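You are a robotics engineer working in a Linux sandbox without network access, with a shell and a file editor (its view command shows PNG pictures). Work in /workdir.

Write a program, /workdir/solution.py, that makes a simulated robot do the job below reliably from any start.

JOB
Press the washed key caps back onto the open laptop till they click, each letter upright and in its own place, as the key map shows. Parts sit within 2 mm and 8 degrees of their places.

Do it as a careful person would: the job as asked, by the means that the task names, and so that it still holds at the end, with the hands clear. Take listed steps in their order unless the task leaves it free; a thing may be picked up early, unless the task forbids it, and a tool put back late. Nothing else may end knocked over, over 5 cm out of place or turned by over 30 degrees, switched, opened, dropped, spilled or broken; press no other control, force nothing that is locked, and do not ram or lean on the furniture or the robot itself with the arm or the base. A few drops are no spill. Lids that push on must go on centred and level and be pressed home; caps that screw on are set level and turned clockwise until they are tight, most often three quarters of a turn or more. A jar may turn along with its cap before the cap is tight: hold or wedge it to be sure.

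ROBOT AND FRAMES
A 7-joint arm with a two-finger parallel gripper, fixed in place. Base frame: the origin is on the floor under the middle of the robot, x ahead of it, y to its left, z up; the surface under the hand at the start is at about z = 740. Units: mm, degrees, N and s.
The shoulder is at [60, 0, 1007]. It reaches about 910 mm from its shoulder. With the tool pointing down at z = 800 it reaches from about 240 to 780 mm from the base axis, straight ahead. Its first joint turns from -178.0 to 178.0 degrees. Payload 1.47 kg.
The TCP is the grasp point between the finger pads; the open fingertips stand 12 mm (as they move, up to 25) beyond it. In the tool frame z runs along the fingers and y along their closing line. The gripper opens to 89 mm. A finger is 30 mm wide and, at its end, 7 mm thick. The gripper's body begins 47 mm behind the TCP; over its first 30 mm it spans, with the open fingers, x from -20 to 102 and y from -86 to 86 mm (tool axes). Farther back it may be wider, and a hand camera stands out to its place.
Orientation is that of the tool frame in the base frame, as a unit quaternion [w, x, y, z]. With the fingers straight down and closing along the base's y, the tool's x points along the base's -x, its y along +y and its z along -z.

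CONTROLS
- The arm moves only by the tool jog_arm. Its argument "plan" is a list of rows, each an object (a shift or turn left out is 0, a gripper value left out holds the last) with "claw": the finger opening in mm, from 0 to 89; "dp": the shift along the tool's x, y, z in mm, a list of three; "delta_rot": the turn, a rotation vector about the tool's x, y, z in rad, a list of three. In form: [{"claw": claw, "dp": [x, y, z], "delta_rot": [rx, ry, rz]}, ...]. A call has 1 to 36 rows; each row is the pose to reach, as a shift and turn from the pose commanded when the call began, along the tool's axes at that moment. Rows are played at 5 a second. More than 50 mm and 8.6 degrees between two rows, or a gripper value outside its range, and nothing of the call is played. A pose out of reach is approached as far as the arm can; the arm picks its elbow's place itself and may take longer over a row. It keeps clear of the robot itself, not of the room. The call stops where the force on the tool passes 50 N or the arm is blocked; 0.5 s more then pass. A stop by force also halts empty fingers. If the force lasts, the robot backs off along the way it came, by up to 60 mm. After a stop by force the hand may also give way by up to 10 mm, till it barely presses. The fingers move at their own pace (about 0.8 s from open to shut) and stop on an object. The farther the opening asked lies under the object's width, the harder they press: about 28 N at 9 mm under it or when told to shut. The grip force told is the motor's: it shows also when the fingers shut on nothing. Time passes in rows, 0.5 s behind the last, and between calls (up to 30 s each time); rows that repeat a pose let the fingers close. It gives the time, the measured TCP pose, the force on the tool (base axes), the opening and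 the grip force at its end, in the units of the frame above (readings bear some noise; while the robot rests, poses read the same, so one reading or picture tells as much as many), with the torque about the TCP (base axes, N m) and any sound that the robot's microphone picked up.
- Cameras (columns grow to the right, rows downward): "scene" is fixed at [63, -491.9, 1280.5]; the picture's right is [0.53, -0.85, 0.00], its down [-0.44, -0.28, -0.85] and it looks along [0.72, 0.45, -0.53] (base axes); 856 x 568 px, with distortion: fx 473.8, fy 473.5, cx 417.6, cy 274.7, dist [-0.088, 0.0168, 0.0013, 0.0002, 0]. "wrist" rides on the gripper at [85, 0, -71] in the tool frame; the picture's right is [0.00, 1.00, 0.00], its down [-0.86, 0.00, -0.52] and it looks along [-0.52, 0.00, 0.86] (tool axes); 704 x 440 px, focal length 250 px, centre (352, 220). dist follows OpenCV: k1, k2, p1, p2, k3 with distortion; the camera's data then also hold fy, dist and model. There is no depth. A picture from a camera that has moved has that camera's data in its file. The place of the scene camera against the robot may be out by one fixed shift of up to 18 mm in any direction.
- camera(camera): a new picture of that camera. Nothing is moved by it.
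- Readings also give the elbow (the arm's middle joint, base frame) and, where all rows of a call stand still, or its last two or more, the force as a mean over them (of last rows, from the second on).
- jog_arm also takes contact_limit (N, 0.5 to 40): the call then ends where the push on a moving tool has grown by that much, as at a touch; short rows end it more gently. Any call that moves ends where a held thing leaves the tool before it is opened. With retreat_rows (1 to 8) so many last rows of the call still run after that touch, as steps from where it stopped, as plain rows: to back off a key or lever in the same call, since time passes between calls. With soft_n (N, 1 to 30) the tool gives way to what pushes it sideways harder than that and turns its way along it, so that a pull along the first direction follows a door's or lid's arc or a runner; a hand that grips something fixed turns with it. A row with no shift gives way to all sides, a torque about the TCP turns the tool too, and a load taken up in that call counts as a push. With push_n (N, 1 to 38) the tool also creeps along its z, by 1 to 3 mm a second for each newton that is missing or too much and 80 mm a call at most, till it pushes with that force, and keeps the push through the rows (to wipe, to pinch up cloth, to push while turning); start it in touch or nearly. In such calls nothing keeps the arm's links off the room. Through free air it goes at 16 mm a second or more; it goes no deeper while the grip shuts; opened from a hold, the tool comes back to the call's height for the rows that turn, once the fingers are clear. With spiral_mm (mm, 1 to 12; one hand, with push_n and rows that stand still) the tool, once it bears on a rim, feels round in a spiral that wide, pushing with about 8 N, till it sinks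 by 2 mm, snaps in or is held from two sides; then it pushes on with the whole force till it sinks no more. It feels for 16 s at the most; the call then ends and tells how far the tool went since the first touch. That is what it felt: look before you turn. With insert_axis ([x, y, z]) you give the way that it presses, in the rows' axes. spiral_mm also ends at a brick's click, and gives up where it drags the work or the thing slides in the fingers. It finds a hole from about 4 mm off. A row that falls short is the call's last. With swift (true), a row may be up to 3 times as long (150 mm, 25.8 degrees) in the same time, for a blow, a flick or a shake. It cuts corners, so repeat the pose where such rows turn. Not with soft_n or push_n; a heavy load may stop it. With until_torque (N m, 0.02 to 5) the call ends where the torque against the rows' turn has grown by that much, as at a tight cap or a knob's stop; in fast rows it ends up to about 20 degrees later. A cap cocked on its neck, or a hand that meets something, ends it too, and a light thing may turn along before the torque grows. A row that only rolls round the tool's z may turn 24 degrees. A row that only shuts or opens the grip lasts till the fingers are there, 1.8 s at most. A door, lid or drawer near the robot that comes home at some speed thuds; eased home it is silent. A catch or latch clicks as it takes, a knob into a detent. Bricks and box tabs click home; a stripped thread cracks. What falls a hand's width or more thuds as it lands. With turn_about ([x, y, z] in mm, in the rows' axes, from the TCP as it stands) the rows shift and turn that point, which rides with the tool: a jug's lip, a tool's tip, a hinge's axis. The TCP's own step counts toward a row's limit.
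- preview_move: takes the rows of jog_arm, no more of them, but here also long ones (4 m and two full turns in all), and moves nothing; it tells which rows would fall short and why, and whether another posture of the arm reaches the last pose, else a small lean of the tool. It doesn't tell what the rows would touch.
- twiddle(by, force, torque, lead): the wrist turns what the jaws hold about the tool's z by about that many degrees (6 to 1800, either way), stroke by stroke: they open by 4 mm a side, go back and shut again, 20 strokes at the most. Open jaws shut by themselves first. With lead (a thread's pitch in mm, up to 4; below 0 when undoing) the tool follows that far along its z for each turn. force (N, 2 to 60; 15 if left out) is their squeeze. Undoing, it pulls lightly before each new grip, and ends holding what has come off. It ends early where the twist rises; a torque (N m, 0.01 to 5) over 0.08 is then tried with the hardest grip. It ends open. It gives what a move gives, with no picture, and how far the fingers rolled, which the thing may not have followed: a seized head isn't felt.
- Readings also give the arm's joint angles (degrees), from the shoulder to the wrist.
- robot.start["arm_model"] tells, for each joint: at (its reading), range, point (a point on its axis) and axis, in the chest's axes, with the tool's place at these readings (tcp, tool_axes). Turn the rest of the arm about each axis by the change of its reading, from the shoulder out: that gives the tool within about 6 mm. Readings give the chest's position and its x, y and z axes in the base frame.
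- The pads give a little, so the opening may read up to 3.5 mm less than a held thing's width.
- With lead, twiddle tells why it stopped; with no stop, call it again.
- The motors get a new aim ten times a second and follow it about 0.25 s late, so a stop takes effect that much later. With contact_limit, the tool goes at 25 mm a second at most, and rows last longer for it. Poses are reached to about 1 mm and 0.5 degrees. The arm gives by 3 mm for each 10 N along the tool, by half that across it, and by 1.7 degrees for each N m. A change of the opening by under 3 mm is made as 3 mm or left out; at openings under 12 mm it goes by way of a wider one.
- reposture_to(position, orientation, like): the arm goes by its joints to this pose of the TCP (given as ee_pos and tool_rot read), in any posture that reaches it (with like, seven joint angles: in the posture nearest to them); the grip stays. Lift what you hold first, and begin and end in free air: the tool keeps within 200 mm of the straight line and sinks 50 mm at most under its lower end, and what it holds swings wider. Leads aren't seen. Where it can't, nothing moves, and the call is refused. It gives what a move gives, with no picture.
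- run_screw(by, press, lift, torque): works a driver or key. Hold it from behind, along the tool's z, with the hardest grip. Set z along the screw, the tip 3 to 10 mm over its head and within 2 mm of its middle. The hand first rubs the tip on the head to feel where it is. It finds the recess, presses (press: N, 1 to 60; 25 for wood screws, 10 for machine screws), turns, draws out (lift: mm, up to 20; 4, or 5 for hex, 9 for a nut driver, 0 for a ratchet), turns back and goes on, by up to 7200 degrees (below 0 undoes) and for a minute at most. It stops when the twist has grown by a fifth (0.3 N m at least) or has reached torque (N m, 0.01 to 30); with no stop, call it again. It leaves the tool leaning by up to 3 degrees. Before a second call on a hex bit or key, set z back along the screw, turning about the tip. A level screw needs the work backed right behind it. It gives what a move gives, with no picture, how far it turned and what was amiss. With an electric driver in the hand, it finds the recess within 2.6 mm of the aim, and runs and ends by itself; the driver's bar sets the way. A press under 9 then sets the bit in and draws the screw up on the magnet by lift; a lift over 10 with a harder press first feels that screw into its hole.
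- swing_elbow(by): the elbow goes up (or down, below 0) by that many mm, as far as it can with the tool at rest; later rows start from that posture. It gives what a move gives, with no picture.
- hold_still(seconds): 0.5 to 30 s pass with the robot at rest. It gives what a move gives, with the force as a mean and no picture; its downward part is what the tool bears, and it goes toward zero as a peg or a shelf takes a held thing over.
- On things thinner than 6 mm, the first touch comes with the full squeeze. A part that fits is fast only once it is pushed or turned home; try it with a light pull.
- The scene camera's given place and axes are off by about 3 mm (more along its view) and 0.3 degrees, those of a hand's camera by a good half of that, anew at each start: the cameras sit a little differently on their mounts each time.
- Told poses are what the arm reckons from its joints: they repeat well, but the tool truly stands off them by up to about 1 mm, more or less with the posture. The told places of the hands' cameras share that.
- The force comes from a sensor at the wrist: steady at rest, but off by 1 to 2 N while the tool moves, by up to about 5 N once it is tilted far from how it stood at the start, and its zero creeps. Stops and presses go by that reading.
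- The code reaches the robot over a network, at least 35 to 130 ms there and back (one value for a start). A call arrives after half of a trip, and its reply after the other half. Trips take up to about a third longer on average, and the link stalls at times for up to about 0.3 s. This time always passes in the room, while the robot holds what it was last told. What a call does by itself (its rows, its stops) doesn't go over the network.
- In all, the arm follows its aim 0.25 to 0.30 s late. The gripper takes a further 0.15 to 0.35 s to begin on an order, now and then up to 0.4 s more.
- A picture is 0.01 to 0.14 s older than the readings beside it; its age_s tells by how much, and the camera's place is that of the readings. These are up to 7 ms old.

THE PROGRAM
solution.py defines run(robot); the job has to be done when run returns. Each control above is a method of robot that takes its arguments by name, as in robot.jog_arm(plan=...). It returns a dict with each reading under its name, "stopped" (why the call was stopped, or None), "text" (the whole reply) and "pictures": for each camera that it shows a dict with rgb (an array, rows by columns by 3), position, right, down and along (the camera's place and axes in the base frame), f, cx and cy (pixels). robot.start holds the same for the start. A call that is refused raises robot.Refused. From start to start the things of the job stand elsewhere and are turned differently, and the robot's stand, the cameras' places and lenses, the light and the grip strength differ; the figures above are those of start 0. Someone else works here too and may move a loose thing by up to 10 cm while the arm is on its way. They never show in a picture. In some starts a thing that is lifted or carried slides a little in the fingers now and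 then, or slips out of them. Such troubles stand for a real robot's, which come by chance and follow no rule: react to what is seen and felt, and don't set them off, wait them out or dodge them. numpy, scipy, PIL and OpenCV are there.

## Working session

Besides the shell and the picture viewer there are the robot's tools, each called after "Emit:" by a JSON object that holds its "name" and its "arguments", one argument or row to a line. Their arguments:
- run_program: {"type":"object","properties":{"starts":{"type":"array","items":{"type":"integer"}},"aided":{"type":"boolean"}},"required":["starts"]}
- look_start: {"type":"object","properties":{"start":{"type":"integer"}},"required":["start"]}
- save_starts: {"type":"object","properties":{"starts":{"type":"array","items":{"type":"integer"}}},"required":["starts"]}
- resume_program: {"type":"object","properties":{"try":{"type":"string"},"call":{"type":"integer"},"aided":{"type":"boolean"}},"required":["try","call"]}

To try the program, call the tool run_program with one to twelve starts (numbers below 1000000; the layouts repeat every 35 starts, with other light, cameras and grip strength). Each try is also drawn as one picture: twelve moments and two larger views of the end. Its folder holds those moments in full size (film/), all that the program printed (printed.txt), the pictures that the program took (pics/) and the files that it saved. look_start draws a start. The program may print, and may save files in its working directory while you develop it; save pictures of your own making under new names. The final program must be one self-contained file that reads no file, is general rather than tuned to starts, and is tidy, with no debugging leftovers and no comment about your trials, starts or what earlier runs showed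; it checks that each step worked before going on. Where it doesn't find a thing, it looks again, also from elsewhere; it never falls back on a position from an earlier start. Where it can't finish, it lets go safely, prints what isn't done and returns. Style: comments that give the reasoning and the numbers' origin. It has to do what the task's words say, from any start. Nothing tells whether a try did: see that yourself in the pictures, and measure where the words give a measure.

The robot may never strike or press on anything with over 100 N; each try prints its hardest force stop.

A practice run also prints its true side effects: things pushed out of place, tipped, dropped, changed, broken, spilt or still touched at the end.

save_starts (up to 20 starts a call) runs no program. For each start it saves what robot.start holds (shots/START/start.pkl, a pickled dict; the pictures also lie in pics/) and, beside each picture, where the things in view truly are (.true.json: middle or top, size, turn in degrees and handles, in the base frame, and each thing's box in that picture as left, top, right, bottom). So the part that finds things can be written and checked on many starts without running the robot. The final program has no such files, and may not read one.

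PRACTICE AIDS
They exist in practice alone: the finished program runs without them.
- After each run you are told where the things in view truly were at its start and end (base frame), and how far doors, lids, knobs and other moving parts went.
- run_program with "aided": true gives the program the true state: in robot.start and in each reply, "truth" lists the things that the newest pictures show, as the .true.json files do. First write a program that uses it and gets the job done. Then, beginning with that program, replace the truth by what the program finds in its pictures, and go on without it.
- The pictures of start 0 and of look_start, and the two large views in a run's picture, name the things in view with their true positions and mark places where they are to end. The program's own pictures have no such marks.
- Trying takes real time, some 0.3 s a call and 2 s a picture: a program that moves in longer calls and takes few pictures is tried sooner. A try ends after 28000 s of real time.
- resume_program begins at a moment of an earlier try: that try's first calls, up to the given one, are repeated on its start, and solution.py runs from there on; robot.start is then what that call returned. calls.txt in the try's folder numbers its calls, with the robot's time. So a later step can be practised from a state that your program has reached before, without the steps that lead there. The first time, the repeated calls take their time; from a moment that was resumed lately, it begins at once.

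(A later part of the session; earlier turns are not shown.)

View /workdir/out/show.png

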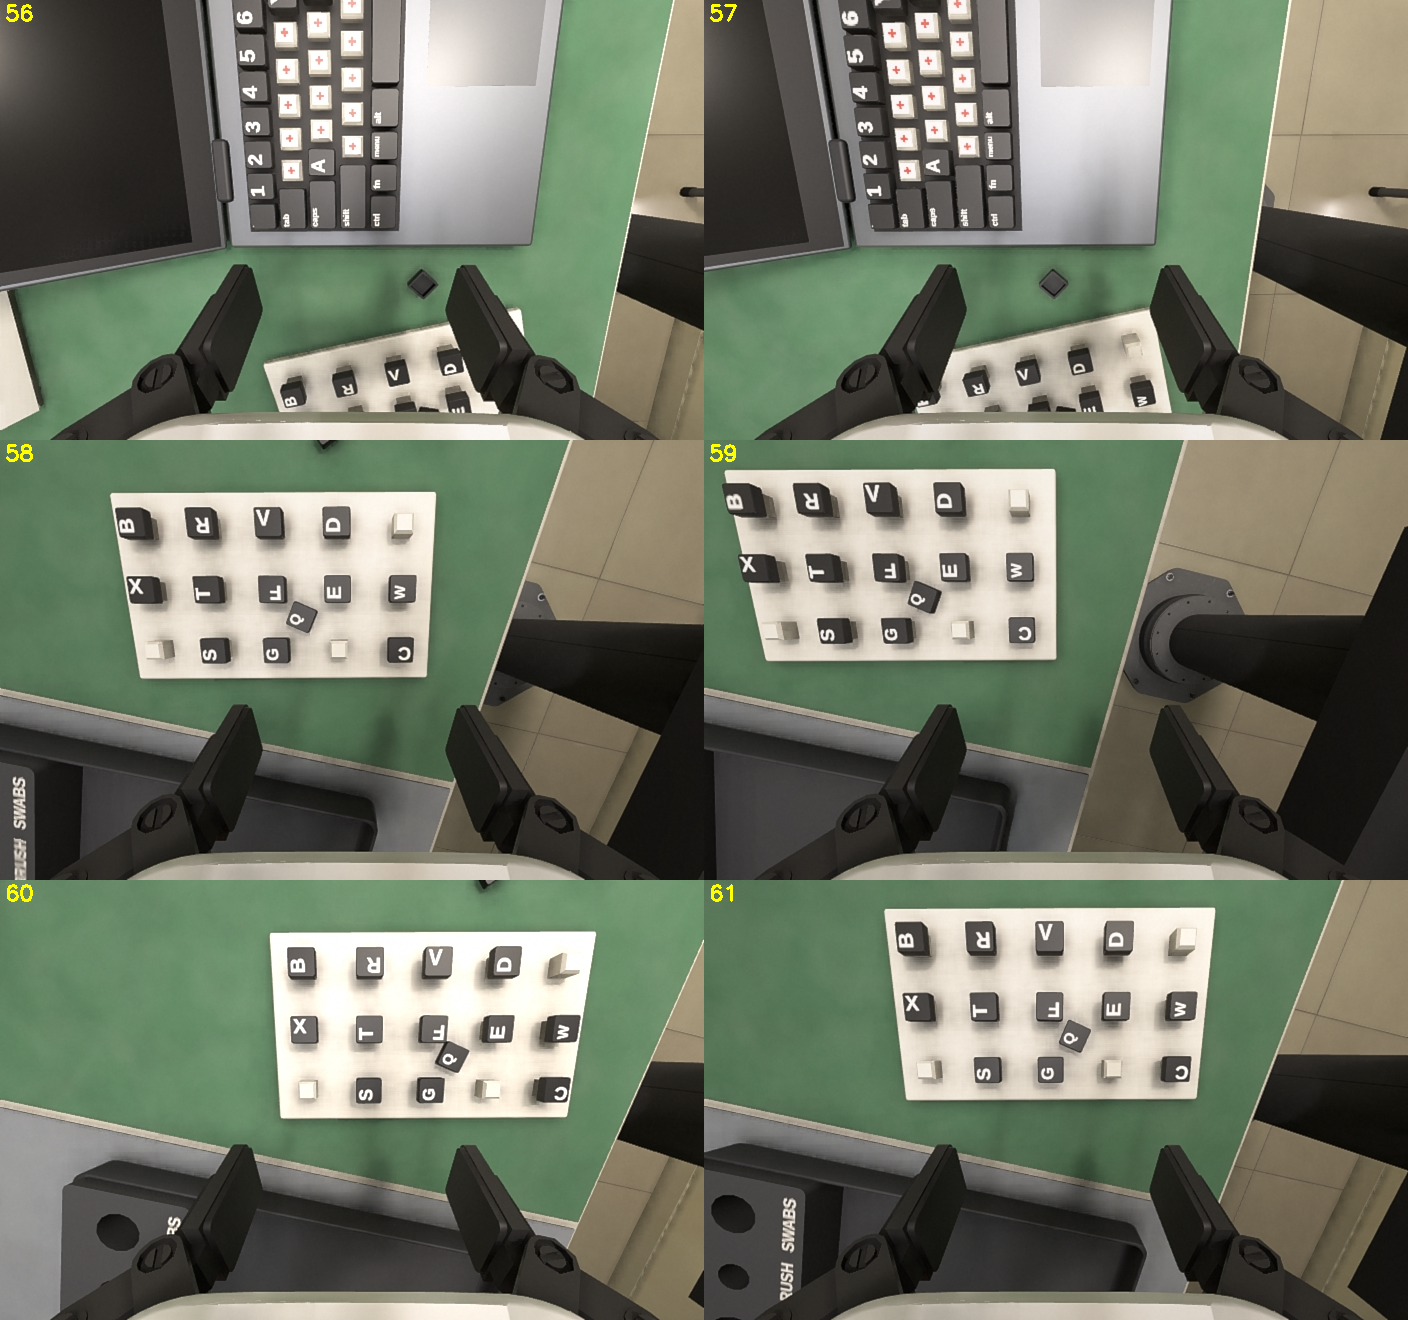

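```bash
cd /workdir && wc dev/core.py && sed -n 1,420p dev/core.py
```

```text
 1391  8674 72408 dev/core.py
"""Press the washed key caps back onto the laptop.

The hand camera finds the bare seats and the drying board; one touch on the palm rest gives the
height. Each cap is read, lifted off its peg, turned upright, laid on its seat and pressed till
it clicks. A cap that gets lost on the way is searched for, set on the palm rest, turned over if
it lies face down, and fitted from there. Units are mm, degrees and N.
"""
import contextlib
import functools
import itertools
import math
from typing import NamedTuple

import cv2
import numpy as np
from scipy.ndimage import maximum_filter
from scipy.optimize import least_squares
from scipy.spatial.transform import Rotation

UP = np.array([0.0, 0.0, 1.0])
DBG = lambda *a: print(*a, file=open("log.txt", "a"))  # DBG

# The laptop's frame has its origin on the red cross of Q's seat, x toward the screen and y to
# the left. Heights are counted from the plane of the crosses. Lengths were measured in pictures
# of the hand camera, heights by touch.
PITCH = 19.0
# The key map shows the usual rows, staggered by a quarter and by three quarters of a key.
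SEATS = {letter: np.array([-PITCH * row, -PITCH * (column + stagger), 0.0])
         for row, (letters, stagger) in enumerate((("QWERT", 0), ("ASDFG", 0.25), ("ZXCVB", 0.75)))
         for column, letter in enumerate(letters)}
# From left to right: coming from the board, a cap then never passes over another bare seat.
LETTERS = sorted(SEATS, key=lambda letter: -SEATS[letter][1])
MIDDLE = SEATS["D"]
KEY_TOP = 2.0           # a cap that has clicked, and the other keys
LOOSE_TOP = 3.2         # a cap that only lies on its seat
DECK, MAT = -6.7, -20.6
DECK_BLOCK = (-57.5, -100.0, DECK), (102.5, 152.0)      # middle of the top, half sizes
KEYS_BLOCK = (-19.0, -100.0, KEY_TOP), (46.5, 137.0)
HINGE, SCREEN_SLOPE, SCREEN_TOP = 45.0, 0.88, 132.0
PALM_SPOTS = [(-110.0, 10.0, DECK), (-115.0, -25.0, DECK)]      # free deck left of the touch pad
TABLE = 740.0           # in the base frame, from the robot's description; a first guess only

# Places to look at, a view's width apart: round the laptop for the board, and on and beside the
# laptop for a lost cap.
BOARD_STATIONS = [(-10, 170), (-150, 170), (110, 190), (-10, 300), (-250, -60), (-60, -370)]
CAP_STATIONS = [(0, 70), (-20, -25), (-110, 10), (100, 80), (-110, 90), (-20, -110), (-130, -90), (-200, 20)]
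MOST_STEPS = 60     # one for each cap, and three times as many for setbacks

# The drying board's frame has its origin on top of the middle peg and x along the long side.
PEG_TOP, PEG_HEIGHT, HALF_PEG = -3.1, 12.0, 6.0
HALF_BOARD = (102.0, 60.0)
ROW_GAP, COLUMN_GAP = 40.0, 38.0
PEGS = [np.array([ROW_GAP * row, COLUMN_GAP * column, 0.0]) for row in range(-2, 3) for column in (-1, 0, 1)]

# A cap is a hollow box; hung on a peg, it stands out by the thickness of its top.
CAP, CAP_HEIGHT, CAP_OVER_PEG = 16.0, 6.0, 2.0

# The hand. TIP is how far the fingertips stand beyond the TCP at about a cap's width.
TIP, HALF_FINGER, FINGER_THICKNESS = 24.5, 15.0, 7.3
GRIP_DEPTH = 5.0        # most of a cap's side, yet its rim shows under the fingers
WIDE, OPEN, LET_GO = 89.0, 24.0, 22.0
PINCH = 12.0            # 4 mm under a cap's width squeezes with about 20 N
CARRY = 11.0            # fingertips with a cap: low, so that a cap that slips falls only a little
TRAVEL = 24.0           # fingertips otherwise: above even a cap that stands on edge on the keys
# Turning a cap over: the hand's leans before and after a quarter turn, as far as its body and its
# camera allow, and the cap's middle in the tool frame, so set that in both leans the fingers
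# reach about a peg's height under it.
TURN_LEANS, TURN_HOLD = (-53.0, 35.0), (-3.0, 0.0, TIP - 4.0)
# Link lengths from arm_model. The forearm's roll axis lies FOREARM_KINK off the line from the
# elbow to the wrist.
UPPER_ARM, FOREARM, WRIST_OFFSET, FLANGE = 297.7, 351.2, 76.0, 247.0
FOREARM_KINK = math.radians(12.7)

# The legends, traced from pictures of the caps: stroke width, lowest and highest ink, and the
# strokes' centre lines as right,up from the middle of the cap. A legend sits in the upper left
# of its cap, which tells S, X and Z from their upside-down selves.
GLYPHS = {
    "Q": (1.6, -2.3, 6.2, "0,2.6 -0.1,4.3 -1.1,5.2 -3,5.8 -4.6,4.5 -5.1,2.8 -4.6,1.1 -3.7,0.4 -2,-0.2 -0.2,1.2 0.2,3.1 / -2.1,-1 -1.2,-1.9 -0.4,-1.6"),
    "W": (1.4, -1.1, 5.3, "-5.3,5.2 -3.6,-2 -1.8,5.8 0.1,-1.9 1.6,5.1"),
    "E": (1.9, -2.2, 6.4, "0.7,5.6 -4.4,5.7 -4.4,-1.5 0.8,-1.4 / -4.5,2.1 0.2,2.2"),
    "R": (1.9, -2.2, 6.1, "-4.5,-2.2 -4.6,5.4 -0.7,5.3 0.7,4.4 0.8,2.9 -0.7,1.5 -4.7,1.8 / -1.2,1.5 1.1,-2.1"),
    "T": (2, -2.2, 6.3, "-5.4,5.7 0.2,5.8 / -2.6,5.8 -2.6,-2.1"),
    "A": (1.8, -2, 6.3, "-5.4,-1.8 -2.3,6.8 0.8,-1.8 / -4.3,0.9 -0.4,0.8"),
    "S": (1.8, -2.2, 6.2, "0,4.6 -1.6,5.7 -3.5,5.7 -4.9,4.2 -4.5,2.8 0,1.4 0.3,-0.2 -1.2,-1.7 -3.7,-1.4 -5.1,-0.3"),
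    "D": (1.9, -1.9, 6.2, "-4.4,-1.3 -4.4,5.7 -1.4,5.6 0.5,4.3 1.1,2.2 0.4,0 -1.5,-1.3 -4.5,-1.3"),
    "F": (1.9, -2.5, 6.1, "0,5.4 -4.7,5.5 -4.6,-2.5 / -4.8,1.4 -0.2,1.5"),
    "G": (1.7, -1.9, 5.9, "0.4,4.1 -1.5,5.4 -3.8,4.7 -4.9,3.4 -4.9,0.7 -3.9,-0.7 -1.6,-1.5 0.7,-0.4 0.8,1.5 -1.2,1.6"),
    "Z": (1.7, -1.9, 6.6, "-4.6,5.8 0.3,5.8 -5.1,-1.1 0.5,-1.1"),
    "X": (1.9, -2.4, 6.3, "-5.2,5.8 0.4,-1.9 / 0.2,5.9 -5.5,-2"),
    "C": (2, -2.6, 7.2, "0.7,3.9 -0.7,4.9 -2.8,5 -4.3,4.1 -5,2.4 -4.8,-0.1 -3.6,-1.4 -1.3,-2.1 0.8,-0.5"),
    "V": (1.9, -2, 6.5, "-5.4,6.2 -2.4,-2.3 0.6,6.6"),
    "B": (1.9, -1.8, 6.6, "-4.7,-1.1 -4.8,5.9 -1.4,5.9 0.2,5 0.4,4.2 -0.7,2.6 0.8,1.1 0.6,-0.1 -1.1,-1.1 -4.8,-0.9 / -4.8,2.6 -2.2,2.5"),
}


class Trouble(Exception):
    """A step did not work out; the job goes on from a fresh look."""


class NoWay(Trouble):
    """The arm cannot get there; nothing has moved."""


# ---------------------------------------------------------------------------------- geometry

def wrap(angle):
    return (angle + 180.0) % 360.0 - 180.0


def turn(yaw):
    c, s = math.cos(math.radians(yaw)), math.sin(math.radians(yaw))
    return np.array([[c, -s, 0.0], [s, c, 0.0], [0.0, 0.0, 1.0]])


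def box(x, y, half_x, half_y):
    return (abs(x) < half_x) & (abs(y) < half_y)


def level_distance(a, b):
    return math.hypot(*(a - b)[:2])


class Frame(NamedTuple):
    """A level frame: x points along the heading yaw (a letter's 'up'), y to its left."""
    origin: np.ndarray
    yaw: float

    def at(self, local):
        return self.origin + np.asarray(local, float) @ turn(self.yaw).T

    def local(self, points):
        return (points - self.origin) @ turn(self.yaw)

    def moved(self, local, yaw=0.0):
        return Frame(self.at(local), self.yaw + yaw)


class Block(NamedTuple):
    """Something box-shaped: the frame of its top and its half sizes."""
    top: Frame
    half: tuple

    def covers(self, points, margin=0.0):
        local = self.top.local(points)
        return box(local[..., 0], local[..., 1], self.half[0] + margin, self.half[1] + margin)


def height_under(points, blocks, margin=0.0):
    """Top of the highest block over or under each point, the blocks grown by margin."""
    return np.max([np.where(block.covers(points, margin), block.top.origin[2], -np.inf)
                   for block in blocks], axis=0)


class Pose(NamedTuple):
    """A pose of the tool: pointing down, turned by yaw, leaning about the closing line.

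    The yaw is not wrapped, so it also tells how the last joint is wound. A positive lean lowers
    the camera."""
    tcp: np.ndarray
    yaw: float
    lean: float

    @property
    def axes(self):
        c, s = math.cos(math.radians(self.lean)), math.sin(math.radians(self.lean))
        return turn(self.yaw) @ np.array([[-c, 0.0, s], [0.0, 1.0, 0.0], [-s, 0.0, -c]])

    def at(self, local):
        return self.tcp + np.asarray(local, float) @ self.axes.T

    def shifted(self, by):
        return self._replace(tcp=self.tcp + by)

    def toward(self, other, share):
        return Pose(*(a + (b - a) * share for a, b in zip(self, other)))

    def differs(self, other):
        return (np.linalg.norm(self.tcp - other.tcp)
                + abs(self.yaw - other.yaw) + abs(self.lean - other.lean)) > 0.5

    @property
    def low_edge(self):
        return self.at(low_edge_for(self.lean))

    def with_edge_at(self, height):
        return self.shifted((height - self.low_edge[2]) * UP)


def low_edge_for(lean):
    """The lowest part of the fingertips, in the tool frame."""
    return np.array([HALF_FINGER * np.sign(lean), 0.0, TIP])


def pose_for(local, point, yaw, lean):
    """The pose that brings a point of the tool frame to a point of the base frame."""
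    return Pose(point - Pose(np.zeros(3), yaw, lean).at(local), yaw, lean)


def windings(pose):
    """The same pose with the last joint wound in each way that the arm might offer."""
    return [pose._replace(yaw=wrap(pose.yaw) + full) for full in (-720, -360, 0, 360)]


def finger_points(opening):
    """Points on the outline of the lowest 30 mm of both fingers, all along their way shut."""
    outline = [(x, TIP) for x in np.linspace(-HALF_FINGER, HALF_FINGER, 13)]
    outline += [(side * HALF_FINGER, TIP - back) for side in (-1, 1) for back in np.arange(2.5, 31, 2.5)]
    across = np.linspace(CAP / 2, opening / 2 + FINGER_THICKNESS, int(opening / 4))
    return np.array([(x, side * y, z) for x, z in outline for y in across for side in (-1, 1)])


def tool_axes(reading):
    w, x, y, z = reading["tool_rot"]
    return Rotation.from_quat([x, y, z, w]).as_matrix()


# ---------------------------------------------------------------------------------- pictures

class View:
    """A picture of the hand camera and where it was taken from.

    mount is the camera's place in the tool frame and a small turn that corrects its told axes."""

    def __init__(self, picture, reading, mount):
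        self.tcp, self.tool = np.array(reading["ee_pos"], float), tool_axes(reading)
        self.told_axes = np.column_stack([picture[name] for name in ("right", "down", "along")])
        # The told centre counts from the picture's corner, array indices from a pixel's middle.
        self.lens = np.array([[picture["f"], 0, picture["cx"] - 0.5],
                              [0, picture["f"], picture["cy"] - 0.5], [0, 0, 1]])
        rgb = picture["rgb"].astype(np.float32)
        self.grey = rgb.mean(2)
        self.red = rgb[..., 0] - rgb[..., 1]            # the crosses
        self.green = 1.5 * (rgb[..., 1] - self.grey) / (self.grey + 10)     # mat 0.3, caps under 0.14
        # The board, with the caps on it painted out: they are under 27 px wide in its views.
        self.white = cv2.morphologyEx(rgb.min(2), cv2.MORPH_CLOSE, np.ones((27, 27)))
        self.light = 2 * rgb.max(2) - rgb.min(2)        # ink, board and mat alike, against a cap
        self.remount(mount)

    def remount(self, mount):
        self.position = self.tcp + self.tool @ mount[:3]
        self.matrix = self.lens @ (self.told_axes @ Rotation.from_rotvec(mount[3:]).as_matrix()).T

    def project(self, points):
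        p = (points - self.position) @ self.matrix.T
        return p[..., :2] / p[..., 2:]

    def along_ray(self, points, height):
        """Where the lines of sight through points pass a height."""
        rays = points - self.position
        return self.position + rays * (height - self.position[2]) / rays[..., 2:]

    def sees(self, points):
        """Which points are in the picture and not behind the wide open hand."""
        pixels = self.project(points)
        inside = ((pixels > 2) & (pixels < np.array(self.grey.shape[::-1]) - 3)).all(-1)
        x, y, z = ((points - self.position) @ self.tool).T
        # Slopes of the lines of sight that graze the fingertips, the pads and the hand's body.
        return inside & ((-x < 0.78 * z) | ((abs(y) < -0.38 * x) & (-x < 2.3 * z)))

    def flatten(self, image, frame, half, scale):
        """The level square round frame as seen from above, x up, at scale px/mm."""
        size = int(round(2 * half * scale))
        edge = (size - 1) / 2 / scale
        corner = frame.at([edge, edge, 0])
        forward, left, _ = turn(frame.yaw).T
        warp = self.matrix @ np.column_stack([-left / scale, -forward / scale, corner - self.position])
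        return cv2.warpPerspective(image, warp, (size, size), flags=cv2.INTER_CUBIC | cv2.WARP_INVERSE_MAP)


def plane_grid(half, scale):
    """x and y of each pixel of a flattened picture."""
    size = int(round(2 * half * scale))
    ticks = ((size - 1) / 2 - np.arange(size)) / scale
    return np.meshgrid(ticks, ticks, indexing="ij")


def plane_points(frame, half, scale):
    x, y = plane_grid(half, scale)
    return frame.at(np.dstack([x, y, np.zeros_like(x)]))


def draw(shape, half, scale, blur):
    """Template of shape(x, y): drawn finely, blurred by blur mm, sampled at scale px/mm."""
    fine = shape(*plane_grid(half, 4 * scale)).astype(np.float32)
    fine = cv2.GaussianBlur(fine, (0, 0), 4 * scale * blur, borderType=cv2.BORDER_REPLICATE)
    return cv2.resize(fine, None, fx=0.25, fy=0.25, interpolation=cv2.INTER_AREA)


def glyph_shape(letter):
    width, bottom, top, strokes = GLYPHS[letter]

    def shape(x, y):
        at = -y + 1j * x
        ink = np.zeros(x.shape, bool)
        for stroke in strokes.split("/"):
            points = [complex(*map(float, pair.split(","))) for pair in stroke.split()]
                ink |= abs(at - a - np.clip(((at - a) / (b - a)).real, 0, 1) * (b - a)) < width / 2
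        return ink & (x > bottom) & (x < top)
    return shape


def cross_shape(x, y):
    return box(x, y, 2.4, 0.6) | box(x, y, 0.6, 2.4)


def on_each_seat(shape):
    return lambda x, y: sum(shape(x - dx, y - dy) for dx, dy, _ in (s - MIDDLE for s in SEATS.values()))


def keyboard_shape(x, y):
    """White seats in a black band of keys, with the grey deck before and behind it."""
    return on_each_seat(lambda x, y: box(x, y, 6.5, 6.5))(x, y) + 0.4 * (abs(x) > 49)


def board_shape(x, y):
    return box(x, y, *HALF_BOARD)


FINE, ROUGH, COARSE = 3.0, 1.5, 0.4     # px/mm to fit a key, to guess its letter, to find large things
# Three blurs, since cameras and distances differ in sharpness.
LETTER_PICTURES = {letter: [draw(glyph_shape(letter), 7, FINE, blur) for blur in (0.4, 0.7, 1.0)]
                   for letter in LETTERS}
LETTER_BANK = np.array([((t - t.mean()) / t.std()).ravel()
                        for t in (draw(glyph_shape(letter), 7, ROUGH, 0.6) for letter in LETTERS)])
GLYPH_MIDDLE = np.array([2.1, 2.2, 0.0])
CORNER_PICTURES = [draw(lambda x, y: (x > 0) & (y > 0), 7, FINE, blur) for blur in (0.7, 1.3)]
CROSS_PICTURE = draw(cross_shape, 4, FINE, 0.5)
CROSSES_PICTURE = draw(on_each_seat(cross_shape), 56, 1.0, 1.2)
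KEYBOARD_PICTURE = draw(keyboard_shape, 75, COARSE, 2.0)
# Cut down to a rim of 15 mm round the board, which keeps the laptop out of it.
BOARD_PICTURES = {scale: draw(board_shape, 115, scale, 1 / scale)[:, int(40 * scale):-int(40 * scale)]
                  for scale in (COARSE, 1.0)}
READABLE = 0.85     # seen from above, a legend correlates with its own drawing by 0.9 and more


def vertex(values, i):
    """Offset of a sampled peak from its highest sample i."""
    if not 0 < i < len(values) - 1:
        return 0.0
    a, b, c = values[i - 1:i + 2]
    return 0.5 * (a - c) / min(a - 2 * b + c, -1e-9)


def correlate(flat, template):
    """Normalised correlation; a floor of 2 grey levels keeps blank areas from scoring."""
    even = np.full(template.shape, 1 / template.size, np.float32)
    flat = flat - flat.mean()
    mean, square = (cv2.matchTemplate(f, even, cv2.TM_CCORR) for f in (flat, flat * flat))
    unit = (template - template.mean()) / template.std() / template.size
    return cv2.matchTemplate(flat, unit, cv2.TM_CCORR) / np.sqrt(np.maximum(square - mean * mean, 0) + 4)


def match(view, image, templates, scale, guess, reach, turns=(0.0,)):
    """Best (correlation, frame) of the templates within reach mm of guess, at the given turns."""
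    found = []
    for angle in turns:
        frame = guess._replace(yaw=guess.yaw + angle)
        flat = view.flatten(image, frame, len(templates[0]) / scale / 2 + reach, scale)
        scores = max((correlate(flat, t) for t in templates), key=np.max)
        row, column = np.unravel_index(scores.argmax(), scores.shape)
        peak = np.array([row + vertex(scores[:, column], row), column + vertex(scores[row], column)])
        x, y = ((np.array(scores.shape) - 1) / 2 - peak) / scale
        found.append((float(scores.max()), frame.moved([x, y, 0])))
    scores = [score for score, _ in found]
    best = int(np.argmax(scores))
    between = vertex(scores, best) * (turns[1] - turns[0]) if len(turns) > 2 else 0.0
    return scores[best], found[best][1].moved([0, 0, 0], between)


def match_letter(view, letter, guess, reach, turns=(0.0,)):
    return match(view, view.light, LETTER_PICTURES[letter], FINE, guess, reach, turns)


def match_cross(view, guess, reach):
    return match(view, view.red, [CROSS_PICTURE], FINE, guess, reach)


def glyph_spots(view, centre, half):
    """Places that look like a light mark on a dark ground, too small to hold a 13 mm line."""
    frame = Frame(centre, 0.0)
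    flat = view.flatten(view.light, frame, half, 1.0)
    diagonal = np.eye(11, dtype=np.uint8)
    lines = np.ones((1, 13), np.uint8), np.ones((13, 1), np.uint8), diagonal, np.fliplr(diagonal).copy()
    ground = np.max([cv2.morphologyEx(flat, cv2.MORPH_OPEN, line) for line in lines], axis=0)
    ink = cv2.GaussianBlur((flat - ground) / (np.maximum(ground, 0) + 40), (0, 0), 2.5)
    return plane_points(frame, half, 1.0)[(ink == maximum_filter(ink, 9)) & (ink > 0.06)]


def read_cap(view, spot):
    """(correlation, letter, frame) of the cap whose legend lies at spot.

    All letters are tried at all turns in one product; the best three are then fitted closely."""
    frames = [Frame(spot, yaw).moved(-GLYPH_MIDDLE) for yaw in np.arange(0.0, 360.0, 10.0)]
    rough = []
    for frame in frames:
        flat = view.flatten(view.light, frame, 10, ROUGH)
        windows = np.lib.stride_tricks.sliding_window_view(flat, (21, 21)).reshape(-1, LETTER_BANK.shape[1])
        rough.append((windows @ LETTER_BANK.T / (windows.std(1, keepdims=True) + 1e-3)).max(0))
    fits = []
    for i in np.argsort(-np.max(rough, 0))[:3]:
        score, frame = match_letter(view, LETTERS[i], frames[np.argmax(rough, 0)[i]], 4, np.arange(-9.0, 10, 3))
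        fits.append((score, LETTERS[i], frame))
    return max(fits, key=lambda fit: fit[0])


def is_legend(view, score, frame):
    """A light corner of the board, of the deck or of a bare seat can pass for a blurred letter.
    But a plain corner fits those as well, and a seat has red in it."""
    corner, _ = match(view, view.light, CORNER_PICTURES, FINE, frame, 3, (-10.0, 0.0, 10.0))
    grey, red = (view.flatten(image, frame, 6, 2.0) for image in (view.grey, view.red))
    return score > max(READABLE, corner + 0.035) and red.max() < 0.09 * grey.max()


def dark_outlines(view, centre, half, is_known):
    """(frame, size, tone) of rectangles round the cap-like dark patches, on the plane through
    centre; tone is the brightness of a patch's darkest part as a share of white's.

    Gloss can make a cap as light as a shaded peg or the deck, so several thresholds are tried and
    the outline most like a cap's is kept. is_known(points) hides what is dark but no stray."""
```

```bash
cd /workdir && sed -n 420,900p dev/core.py
```

```text
    the outline most like a cap's is kept. is_known(points) hides what is dark but no stray."""
    frame, scale, white, found = Frame(centre, 0.0), 2.0, np.percentile(view.grey, 99.7), []
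    grey, green = (view.flatten(image, frame, half, scale) for image in (view.grey, view.green))
    grey[green > 0.19] = 255.0      # shadows on the mat are as dark as a cap
    points = plane_points(frame, half, scale)
    share = grey / np.maximum(cv2.morphologyEx(grey, cv2.MORPH_CLOSE, np.ones((61, 61))), 1)
    slope = np.hypot(*np.gradient(cv2.GaussianBlur(share, (0, 0), 1.0), 1 / scale))
    share[is_known(points)] = 1.0
    for limit in (0.35, 0.45, 0.55, 0.67, 0.8):
        dark = (share < limit).astype(np.uint8)
        for step, size in ((cv2.MORPH_CLOSE, 5), (cv2.MORPH_OPEN, 7)):      # fill legends, drop thin shadows
            dark = cv2.morphologyEx(dark, step, cv2.getStructuringElement(cv2.MORPH_ELLIPSE, (size, size)))
        for contour in cv2.findContours(dark, cv2.RETR_EXTERNAL, cv2.CHAIN_APPROX_NONE)[0]:
            edge = contour[:, 0, 1], contour[:, 0, 0]
            middle, size, yaw = cv2.minAreaRect(points[edge][:, :2].astype(np.float32))
            short, long = sorted(size)
            # A shadow's edge is soft: it changes by less than 6 % in a millimetre.
            is_sharp = np.median(slope[edge]) > 0.06
            is_whole = view.sees(points[edge]).all() and 0 < contour.min() and contour.max() < len(grey) - 1
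            if short > 5 and 14 < long < 28 and is_sharp and is_whole:
                inside = cv2.fillPoly(np.zeros_like(dark), [contour], 1) > 0
                filled = cv2.contourArea(contour) / scale ** 2 / (short * long)
                misfit = abs(long - CAP - 1) + 0.5 * abs(short - CAP - 1) + 20 * (1 - filled)
                found.append((misfit, Frame(np.r_[middle, centre[2]], yaw), np.array(size),
                              np.percentile(grey[inside], 10) / white))
    return [patch[1:] for patch in found if not any(
        other[0] < patch[0] and level_distance(other[1].origin, patch[1].origin) < 9 for other in found)]


def triangulate(views, points):
    """The point nearest to the rays from the views through the points, and how far they miss it."""
    rays = [(p - v.position) / np.linalg.norm(p - v.position) for v, p in zip(views, points)]
    across = [np.eye(3) - np.outer(r, r) for r in rays]
    point = np.linalg.solve(sum(across), sum(a @ v.position for a, v in zip(across, views)))
    return point, max(np.linalg.norm(a @ (point - v.position)) for a, v in zip(across, views))


# --------------------------------------------------------------------------------------- arm

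class Arm:
    """The robot, moved by absolute poses. pose is the one commanded last."""

    def __init__(self, robot):
        self.robot = robot
        self.reading = start = robot.start
        self.shoulder = (np.array(start["chest position"])
                         + np.array(start["arm_model"]["point"][0]) @ np.array(start["chest axes"]))
        camera = (start["pictures"]["wrist"]["position"] - np.array(start["ee_pos"])) @ tool_axes(start)
        self.mount = np.r_[camera, np.zeros(3)]
        self.clicks = 0
        self.adopt_reading()

    def adopt_reading(self):
        """Take the measured pose as the commanded one, as the robot does after a stop."""
        self.axes, tcp = tool_axes(self.reading), np.array(self.reading["ee_pos"], float)
        yaw = math.degrees(math.atan2(-self.axes[0, 1], self.axes[1, 1]))
        joints = self.reading["joint angles"]
        wound = self.bearing(tcp) - 180 - joints[6]
        self.pose = Pose(tcp, wound + wrap(yaw - wound), math.degrees(math.asin(-self.axes[2, 0])))

    @property
    def measured(self):
        return self.pose._replace(tcp=np.array(self.reading["ee_pos"], float))

    @property
    def width(self):
        return self.reading["width"]

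    def bearing(self, point):
        x, y, _ = point - self.shoulder
        return math.degrees(math.atan2(y, x))

    def posture(self, pose):
        """What a pose asks of the arm with its elbow up: the share of its full stretch, the bend
        of its wrist and the roll of its last joint."""
        axes = pose.axes
        wrist = flange = pose.at([0, 0, -FLANGE]) - self.shoulder
        for _ in range(3):      # the wrist's offset follows the forearm's direction, so iterate
            reach = np.linalg.norm(wrist)
            cosine = (reach ** 2 + FOREARM ** 2 - UPPER_ARM ** 2) / (2 * reach * FOREARM)
            slope = math.asin(wrist[2] / reach) - math.acos(min(1.0, cosine)) - FOREARM_KINK
            forearm = np.r_[math.cos(slope) * wrist[:2] / np.hypot(*wrist[:2]), math.sin(slope)] @ axes
            wrist = flange - WRIST_OFFSET * axes[:, :2] @ forearm[:2] / np.hypot(*forearm[:2])
        wound = self.bearing(pose.tcp) - 180 - pose.yaw
        roll = wound + wrap(math.degrees(math.atan2(-forearm[1], forearm[0])) - wound)
        return np.linalg.norm(wrist) / (UPPER_ARM + FOREARM), math.degrees(math.acos(forearm[2])), roll

    def can_reach(self, pose):
        """Short of full stretch, of a straight wrist (where it flips) and of the roll's end,
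        which a swing of the elbow puts off a little."""
        stretch, bend, roll = self.posture(pose)
        return stretch < 0.982 and bend > 17 and abs(roll) < 195

    def effort(self, begin, pose):
        """Degrees to turn, plus a price for coming near the limits of can_reach."""
        stretch, bend, roll = self.posture(pose)
        return (abs(pose.yaw - begin.yaw) + 4 * max(0.0, abs(roll) - 150) + 10 * max(0.0, 28 - bend)
                + 8000 * max(0.0, stretch - 0.955))

    def steps(self, route, step, angle):
        poses, last = [], self.pose
        for goal in route:
            count = max(1, math.ceil(np.linalg.norm(goal.tcp - last.tcp) / step),
                        math.ceil(math.hypot(goal.yaw - last.yaw, goal.lean - last.lean) / angle))
            poses += [last.toward(goal, (i + 1) / count) for i in range(count)]
            last = goal
        return poses

    def rows(self, poses):
        """Rows of a plan; the rotation vectors run on past half a turn instead of wrapping."""
        rows, last = [], np.zeros(3)
        for pose in poses:
            vector = Rotation.from_matrix(self.axes.T @ pose.axes).as_rotvec()
            full_turn = 2 * math.pi * vector / max(np.linalg.norm(vector), 1e-9)
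            last = min((vector + n * full_turn for n in (0, -1, 1)), key=lambda v: np.linalg.norm(v - last))
            rows.append({"dp": ((pose.tcp - self.pose.tcp) @ self.axes).tolist(), "delta_rot": last.tolist()})
        return rows

    def can_follow(self, route):
        try:
            text = self.robot.preview_move(plan=self.rows(self.steps(route, 1000.0, 60.0)))["text"]
        except self.robot.Refused as refusal:  # DBG
            DBG("PREVIEW refused", refusal); return False  # DBG
        except self.robot.Refused:
            return False
        if "fall short" in text: DBG("PREVIEW", text[:200], [(p.tcp.round(), round(p.yaw), p.lean) for p in [self.pose] + list(route)], self.reading["joint angles"])  # DBG
        return "fall short" not in text

    def note(self, reading):
        self.reading = reading
        self.clicks += any(word in str(reading.get("heard", "")) for word in ("snap", "click"))

    def move(self, *route, step=45.0, claw=None, linger=0, touch=None):
        """Go through the poses, step mm and 8 degrees to a row; linger rows repeat the last.

        With touch (N), tells whether something was touched on the way."""
        poses = self.steps(route, step, 8.0)
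        poses += poses[-1:] * linger
        for first in range(0, len(poses), 36):
            part, begin = poses[first:first + 36], self.pose
            plan = [row | ({} if claw is None else {"claw": claw}) for row in self.rows(part)]
            self.note(self.robot.jog_arm(plan=plan, **({"contact_limit": touch} if touch else {})))
            stopped = self.reading["stopped"]
            if stopped and touch and "as was asked" in stopped:
                way = part[-1].tcp - begin.tcp
                self.pose = begin.toward(part[-1], (self.measured.tcp - begin.tcp) @ way / (way @ way))
                self.axes = self.pose.axes
                return True
            if stopped or "out of reach" in self.reading["text"]:
                self.adopt_reading()
                raise Trouble((stopped or "a pose was out of reach").split(";")[0])
            self.pose, self.axes = part[-1], part[-1].axes
        return False

    def rise(self, by, step=6.0):
        self.move(self.pose.shifted(by * UP), step=step)

    def sink(self, by, touch, step=1.0):
        return self.move(self.pose.shifted(-by * UP), step=step, touch=touch, linger=1)

    def aim(self, goal, tolerance=0.5):
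        """Go to a goal nearby, then take out what the arm misses it by."""
        self.move(goal.shifted(self.pose.tcp - self.measured.tcp), step=4.0, linger=1)
        for _ in range(2):
            miss = goal.tcp - self.measured.tcp
            if np.linalg.norm(miss) < tolerance:
                break
            self.move(self.pose.shifted(miss), linger=1)

    def grip(self, opening):
        self.move(self.pose, claw=opening, linger=2)

    def raise_elbow(self):
        """The elbow drifts sideways as the tool turns; posture() reckons with it up."""
        if abs(self.reading["joint angles"][2]) > 35:
            self.note(self.robot.swing_elbow(by=250))

    def look(self):
        """A picture taken at rest, so that its age does not matter."""
        self.note(self.robot.hold_still(seconds=0.5))
        shot = self.robot.camera(camera="wrist")
        self.n = getattr(self, "n", 0) + 1; DBG("look", self.n, round(self.reading["clock"])); __import__("pickle").dump((shot["pictures"]["wrist"], {k: v for k, v in self.reading.items() if k != "pictures"} | {"truth": shot.get("truth")}, self.mount.copy()), open(f"v{self.n}.pkl", "wb"))  # DBG
        return View(shot["pictures"]["wrist"], self.reading, self.mount)


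# ------------------------------------------------------------------------------------- bench

class Cap(NamedTuple):
    """A cap that is still to be fitted. Without a letter, size is its outline from above."""
    letter: str
    score: float
    top: Frame
    size: tuple = (CAP, CAP)

    @property
    def block(self):
        return Block(self.top, (self.size[0] / 2, self.size[1] / 2))

    @property
    def middle(self):
        return self.top.origin - CAP_HEIGHT / 2 * UP


class Bench:
    """What is known of the things on the bench, and how to move the hand among them."""

    def __init__(self, arm):
        self.arm = arm
        self.laptop = self.board = None
        self.caps = []
        self.done = set()

    @property
    def missing(self):
        return [letter for letter in LETTERS if letter not in self.done]

    def level(self, height):
        return self.laptop.origin[2] + height

    def seat(self, letter, height=0.0):
        return self.laptop.moved(SEATS[letter] + height * UP)

    def laptop_block(self, part):
        return Block(self.laptop.moved(part[0]), part[1])

    def pegs(self):
        return [Block(self.board.moved(peg), (HALF_PEG, HALF_PEG)) for peg in PEGS]

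    def blocks(self):
        """Mat, laptop, board and pegs."""
        return [Block(self.laptop.moved(MAT * UP), (np.inf, np.inf)),
                self.laptop_block(DECK_BLOCK), self.laptop_block(KEYS_BLOCK),
                Block(self.board.moved(-PEG_HEIGHT * UP), HALF_BOARD), *self.pegs()]

    def is_on_peg(self, top):
        return (min(level_distance(top, peg) for peg in self.board.at(PEGS)) < 4
                and abs(top[2] - self.level(PEG_TOP + CAP_OVER_PEG)) < 3.5)

    def is_on_palm_rest(self, top):
        """Well inside the deck, and a hand's turning circle away from the keys."""
        x, y, _ = self.laptop.local(top)
        return -150 < x < -92 and -45 < y < 42

    def is_clear(self, pose, opening):
        """Whether the hand stays off the screen and the key map, and its body off all else."""
        half = 42 + opening / 2
        body = [(20, half, -47), (-20, half, -47), (40, half, -90), (-40, half, -90),
                (85, 30, -55), (107, 30, -75), (-60, 30, -88)]      # last: camera, box on the back
        tips = [(side * HALF_FINGER, opening / 2 + 10, TIP) for side in (-1, 1)]
        outline = [(x, share * y, z) for x, y, z in body + tips for share in (-1, -0.5, 0, 0.5, 1)]
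        x, y, z = self.laptop.local(pose.at(outline)).T
        in_screen = (y < 56) & (y > -260) & (x > 36) & (z < np.minimum((x - HINGE) * SCREEN_SLOPE, SCREEN_TOP) + 14)
        in_map = (x > 222 + 0.35 * z) & (z < 260)       # it stands behind the laptop, leaning back
        too_low = z < np.where(y < 200, KEY_TOP + 4, 17)    # beyond the board, a tray stands to 13
        return not ((in_screen | in_map).any() or too_low[:5 * len(body)].any())

    def can_take(self, pose, opening=OPEN):
        return self.arm.can_reach(pose) and self.is_clear(pose, opening)

    def route(self, begin, goal, opening=OPEN, height=TRAVEL):
        """Up to height, across, and down to goal; upright or away from the screen if need be."""
        def raised(pose):
            return pose.with_edge_at(max(pose.low_edge[2], self.level(height)))

        def drawn_back(pose):
            beyond = max(0.0, self.laptop.local(pose.low_edge)[0] + 20)
            return pose.shifted(-beyond * turn(self.laptop.yaw)[:, 0])

        def upright(pose):
            return pose_for(low_edge_for(0.0), pose.low_edge, pose.yaw, 0.0)

        first, last = raised(begin), raised(goal)
        near = drawn_back(first), drawn_back(last)
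        for between in ([], [upright(first), upright(last)], near, [near[0], *map(upright, near), near[1]]):
            stops = [first, *between, last]
            if all(self.can_take(a.toward(b, share), opening) for a, b in zip(stops, stops[1:])
                   for share in np.linspace(0.1, 0.9, 9) if a.differs(b)):
                return [p for p, before in zip(stops, [begin] + stops)
                        if p.differs(before) and p.differs(goal)] + [goal]
        raise NoWay("no clear way leads there")

    def go_to_any(self, choices, opening, linger=0, height=TRAVEL):
        """Go to the best of the (cost, pose) choices that can be reached; tells its index."""
        arm = self.arm
        arm.raise_elbow()
        ways = [(cost + arm.effort(arm.pose, pose), index, pose) for index, (cost, plain) in enumerate(choices)
                for pose in windings(plain) if self.can_take(pose, opening)]
        for _, index, pose in sorted(ways, key=lambda way: way[0])[:30]:
            with contextlib.suppress(NoWay):
                route = self.route(arm.pose, pose, max(opening, arm.width), height)
                if arm.can_follow(route):
                    arm.move(*route, claw=opening, linger=linger)
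                    return index
        raise NoWay("no posture reaches the place")

    def look_down_on(self, point, yaws, height):
        """A view of point from that high up and as nearly from above as the arm can manage.

        The point comes to lie 15 degrees off the tool's axis, well before the fingertips. Leaning
        back by 20 degrees then puts the camera straight over it."""
        choices = []
        for yaw, lean, back in itertools.product(yaws, (-20.0, -10.0, 0.0, 10.0), range(0, 181, 30)):
            over = Frame(point + height * UP, self.arm.bearing(point)).at([-back, 0, 0])
            eye = Frame(over, yaw).at([-height * math.tan(math.radians(15 + lean)), 0, 0])
            pose = pose_for(self.arm.mount[:3], eye, yaw, lean)
            if pose.low_edge[2] > self.level(TRAVEL):
                choices.append((5 * (lean + 20) + 4 * back, pose))
        self.go_to_any(choices, WIDE)
        return self.arm.look()

    def look_at_seats(self, sides, height):
        return self.look_down_on(self.laptop.at(MIDDLE), [self.laptop.yaw + side for side in sides], height)


# ------------------------------------------------------------------------------------ finding

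class Finder:
    """Finds the laptop, the board and the caps, and enters them in the bench."""

    def __init__(self, bench):
        self.bench, self.arm = bench, bench.arm

    # ---- the laptop

    def overviews(self):
        """The start's picture, then pictures from high up with the arm swung to either side."""
        arm = self.arm
        yield View(arm.robot.start["pictures"]["wrist"], arm.robot.start, arm.mount)
        for bearing in (0.0, -25.0, -50.0, 25.0):
            arm.rise(max(0.0, TABLE + 300 - arm.pose.tcp[2]), step=45.0)
            arm.move(Pose(Frame(arm.shoulder * [1, 1, 0], bearing).at([400, 0, TABLE + 330]), bearing - 180, 0.0))
            yield arm.look()

    def marks(self, view, laptop, reach):
        """(place on the laptop, place seen) of each seat's cross, or of its cap's legend."""
        found = []
        for letter, seat in SEATS.items():
            if letter in self.bench.done:
                seat = seat + KEY_TOP * UP
                score, frame = match_letter(view, letter, laptop.moved(seat), reach)
            else:
                score, frame = match_cross(view, laptop.moved(seat), reach)
            if score > 0.78:
                found.append((seat, frame.origin))
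        return found

    def fit_laptop(self, first, sightings, height_error):
        """The laptop's frame and the camera's mount that best explain the (view, marks) pairs.

        Each error is divided by what it may be: 0.15 px for a mark, 2 mm and 0.17 degrees for the
        mount, 0.2 mm for the arm's pose in each view."""
        told = self.arm.mount
        pixels = [view.project(np.array([seen for _, seen in marks])) for view, marks in sightings]

        def errors(p):
            laptop, misses = first.moved(p[:3], p[3]), []
            for (view, marks), seen, offset in zip(sightings, pixels, p[10:].reshape(-1, 3)):
                view.remount(told + p[4:10])
                misses.append((view.project(laptop.at([seat for seat, _ in marks]) + offset) - seen).ravel() / 0.15)
            return np.concatenate(misses + [p[2:3] / height_error, p[4:7] / 2.0, p[7:10] / 0.003, p[10:] / 0.2])

        p = least_squares(errors, np.zeros(10 + 3 * len(sightings)), loss="soft_l1", x_scale="jac").x
        DBG("fit", np.round(p[:10], 3).tolist())
        for view, _ in sightings:
            view.remount(told)
        return first.moved(p[:3], p[3]), told + p[4:10]

    def guess_laptop(self, view, reach):
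        """Frames that the laptop may have in this view: by its crosses, then by each fitted cap."""
        laptop = self.bench.laptop
        _, middle = match(view, view.red, [CROSSES_PICTURE], 1.0, laptop.moved(MIDDLE), reach,
                          np.arange(-30.0, 31, 1.5))
        yield middle.moved(-MIDDLE)
        for spot in glyph_spots(view, laptop.at(MIDDLE + KEY_TOP * UP), reach + 50) if self.bench.done else ():
            score, letter, frame = read_cap(view, spot)
            if score > READABLE and letter in self.bench.done:
                yield frame._replace(yaw=wrap(frame.yaw)).moved(-SEATS[letter] - KEY_TOP * UP)

    def measure_laptop(self, reach, height_error):
        """The laptop's frame from a view of its seats, taken from another side if need be."""
        for sides in ((90, 180, 270), (90,), (270,), (180,)):
            with contextlib.suppress(NoWay):
                view = self.bench.look_at_seats(sides, 175.0)
                for laptop in self.guess_laptop(view, reach):
                    for needed in (5, 10):      # the first fit brings the farther marks within reach
                        marks = self.marks(view, laptop, 5)
                        DBG("marks", len(marks))
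                        if len(marks) < needed:
                            break
                        laptop, _ = self.fit_laptop(laptop, [(view, marks)], height_error)
                    else:
                        return laptop
        raise Trouble("the seats are not to be seen")

    def feel_height(self):
        """Pictures give heights to a millimetre or two, too rough for a 6 mm cap; a touch does better."""
        arm, bench = self.arm, self.bench
        spot = bench.laptop.at(PALM_SPOTS[0])
        bench.go_to_any([(0, pose_for(low_edge_for(0.0), spot + 10 * UP, bench.laptop.yaw + side, 0.0))
                         for side in (90, 180, 270)], CAP, linger=3)
        if not arm.sink(20, touch=2.0, step=0.7):
            raise Trouble("the palm rest is not where the pictures put it")
        arm.move(arm.pose.shifted(-1.0 * UP), linger=1)     # the hand gives way after a stop
        DBG("touch error", arm.measured.low_edge[2] - spot[2], arm.reading["wrist_force"])
        bench.laptop = bench.laptop.moved((arm.measured.low_edge[2] - spot[2]) * UP)
        arm.rise(25, step=12.0)

    def calibrate_camera(self):
        """Views from opposite sides tell an error of the mount from one of the laptop's place."""
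        arm, bench, sightings = self.arm, self.bench, []
        for side in (270, 180, 90) if arm.posture(arm.pose)[2] < 0 else (90, 180, 270):
            with contextlib.suppress(NoWay):
                view = bench.look_at_seats([side], 135.0)
                marks = self.marks(view, bench.laptop, 6)
                if len(marks) >= 8:
                    sightings.append((view, marks))
        DBG("seen", [len(m) for _, m in sightings])
        if len(sightings) < 2:
            raise Trouble("too few seats were seen to measure the keyboard")
        bench.laptop, arm.mount = self.fit_laptop(bench.laptop, sightings, 0.1)
        DBG(bench.laptop)

    def find_laptop(self):
        arm, bench = self.arm, self.bench
        for view in self.overviews():
            ahead = Frame(np.r_[view.tcp[:2], TABLE - MAT], arm.bearing(view.tcp)).moved([150, 0, 0])
            score, middle = match(view, view.grey, [KEYBOARD_PICTURE], COARSE, ahead, 650, np.arange(-90.0, 90, 4))
            DBG("keyboard", score, middle)
            if score < 0.45:
                continue
            # The pattern is nearly the same both ways round; the laptop faces the robot.
            away = arm.bearing(middle.origin)
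            bench.laptop = Frame(middle.origin, away + wrap(2 * (middle.yaw - away)) / 2).moved(-MIDDLE)
            try:
                bench.laptop = self.measure_laptop(30, 20.0)
                self.feel_height()
                self.calibrate_camera()
                return
            except Trouble as trouble:
                print(f"Looking again for the laptop: {trouble}.")
        raise Trouble("the laptop's bare seats were not found")

    def follow_laptop(self):
        """Take up the laptop's new place if someone has moved it."""
        now = self.measure_laptop(120, 0.1)
        DBG("follow", self.bench.laptop.local(now.origin).round(2), round(now.yaw - self.bench.laptop.yaw, 2))
        if max(level_distance(now.at(s), self.bench.laptop.at(s)) for s in SEATS.values()) > 1.5:
            self.bench.laptop = now

    def laptop_in(self, view):
        """The laptop's frame as this view has it, which cancels the arm's error in this posture."""
        laptop = self.bench.laptop
        shifts = [seen - laptop.at(seat) for seat, seen in self.marks(view, laptop, 3)]
        DBG("shift", len(shifts), np.median(shifts, 0).round(2) if shifts else None)
        if len(shifts) < 2:
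            raise Trouble("the keyboard is not where it was")
        return Frame(laptop.origin + np.median(shifts, 0), laptop.yaw)

    def shows_on_seat(self, view, letters, height):
        """Those of the letters that the view shows upright on their seats, within 2 mm and 8 degrees."""
        laptop, seated = self.laptop_in(view), []
        for letter in letters:
            seat = laptop.moved(SEATS[letter] + height * UP)
            score, cap = match_letter(view, letter, seat, 4, np.arange(-12.0, 13, 4))
            DBG("seated", letter, round(score, 3), seat.local(cap.origin).round(2), round(cap.yaw - seat.yaw, 1))
            if score > 0.75 and level_distance(cap.origin, seat.origin) < 1.9 and abs(cap.yaw - seat.yaw) < 8:
                seated.append(letter)
        return seated

    # ---- the board

    def find_board(self):
        """Look where it was last, then round the laptop, till a view holds all its corners."""
        bench, laptop = self.bench, self.bench.laptop
        corners = [(x * HALF_BOARD[0], y * HALF_BOARD[1], 0) for x in (-1, 1) for y in (-1, 1)]
        places = [laptop.moved([x, y, PEG_TOP]) for x, y in BOARD_STATIONS]
        for place in [bench.board] + places if bench.board else places:
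            with contextlib.suppress(NoWay):
                for _ in range(3):
                    view = bench.look_down_on(place.origin, [place.yaw + 90, place.yaw + 270], 240.0)
                    plate = Frame(place.origin - PEG_HEIGHT * UP, laptop.yaw)
```

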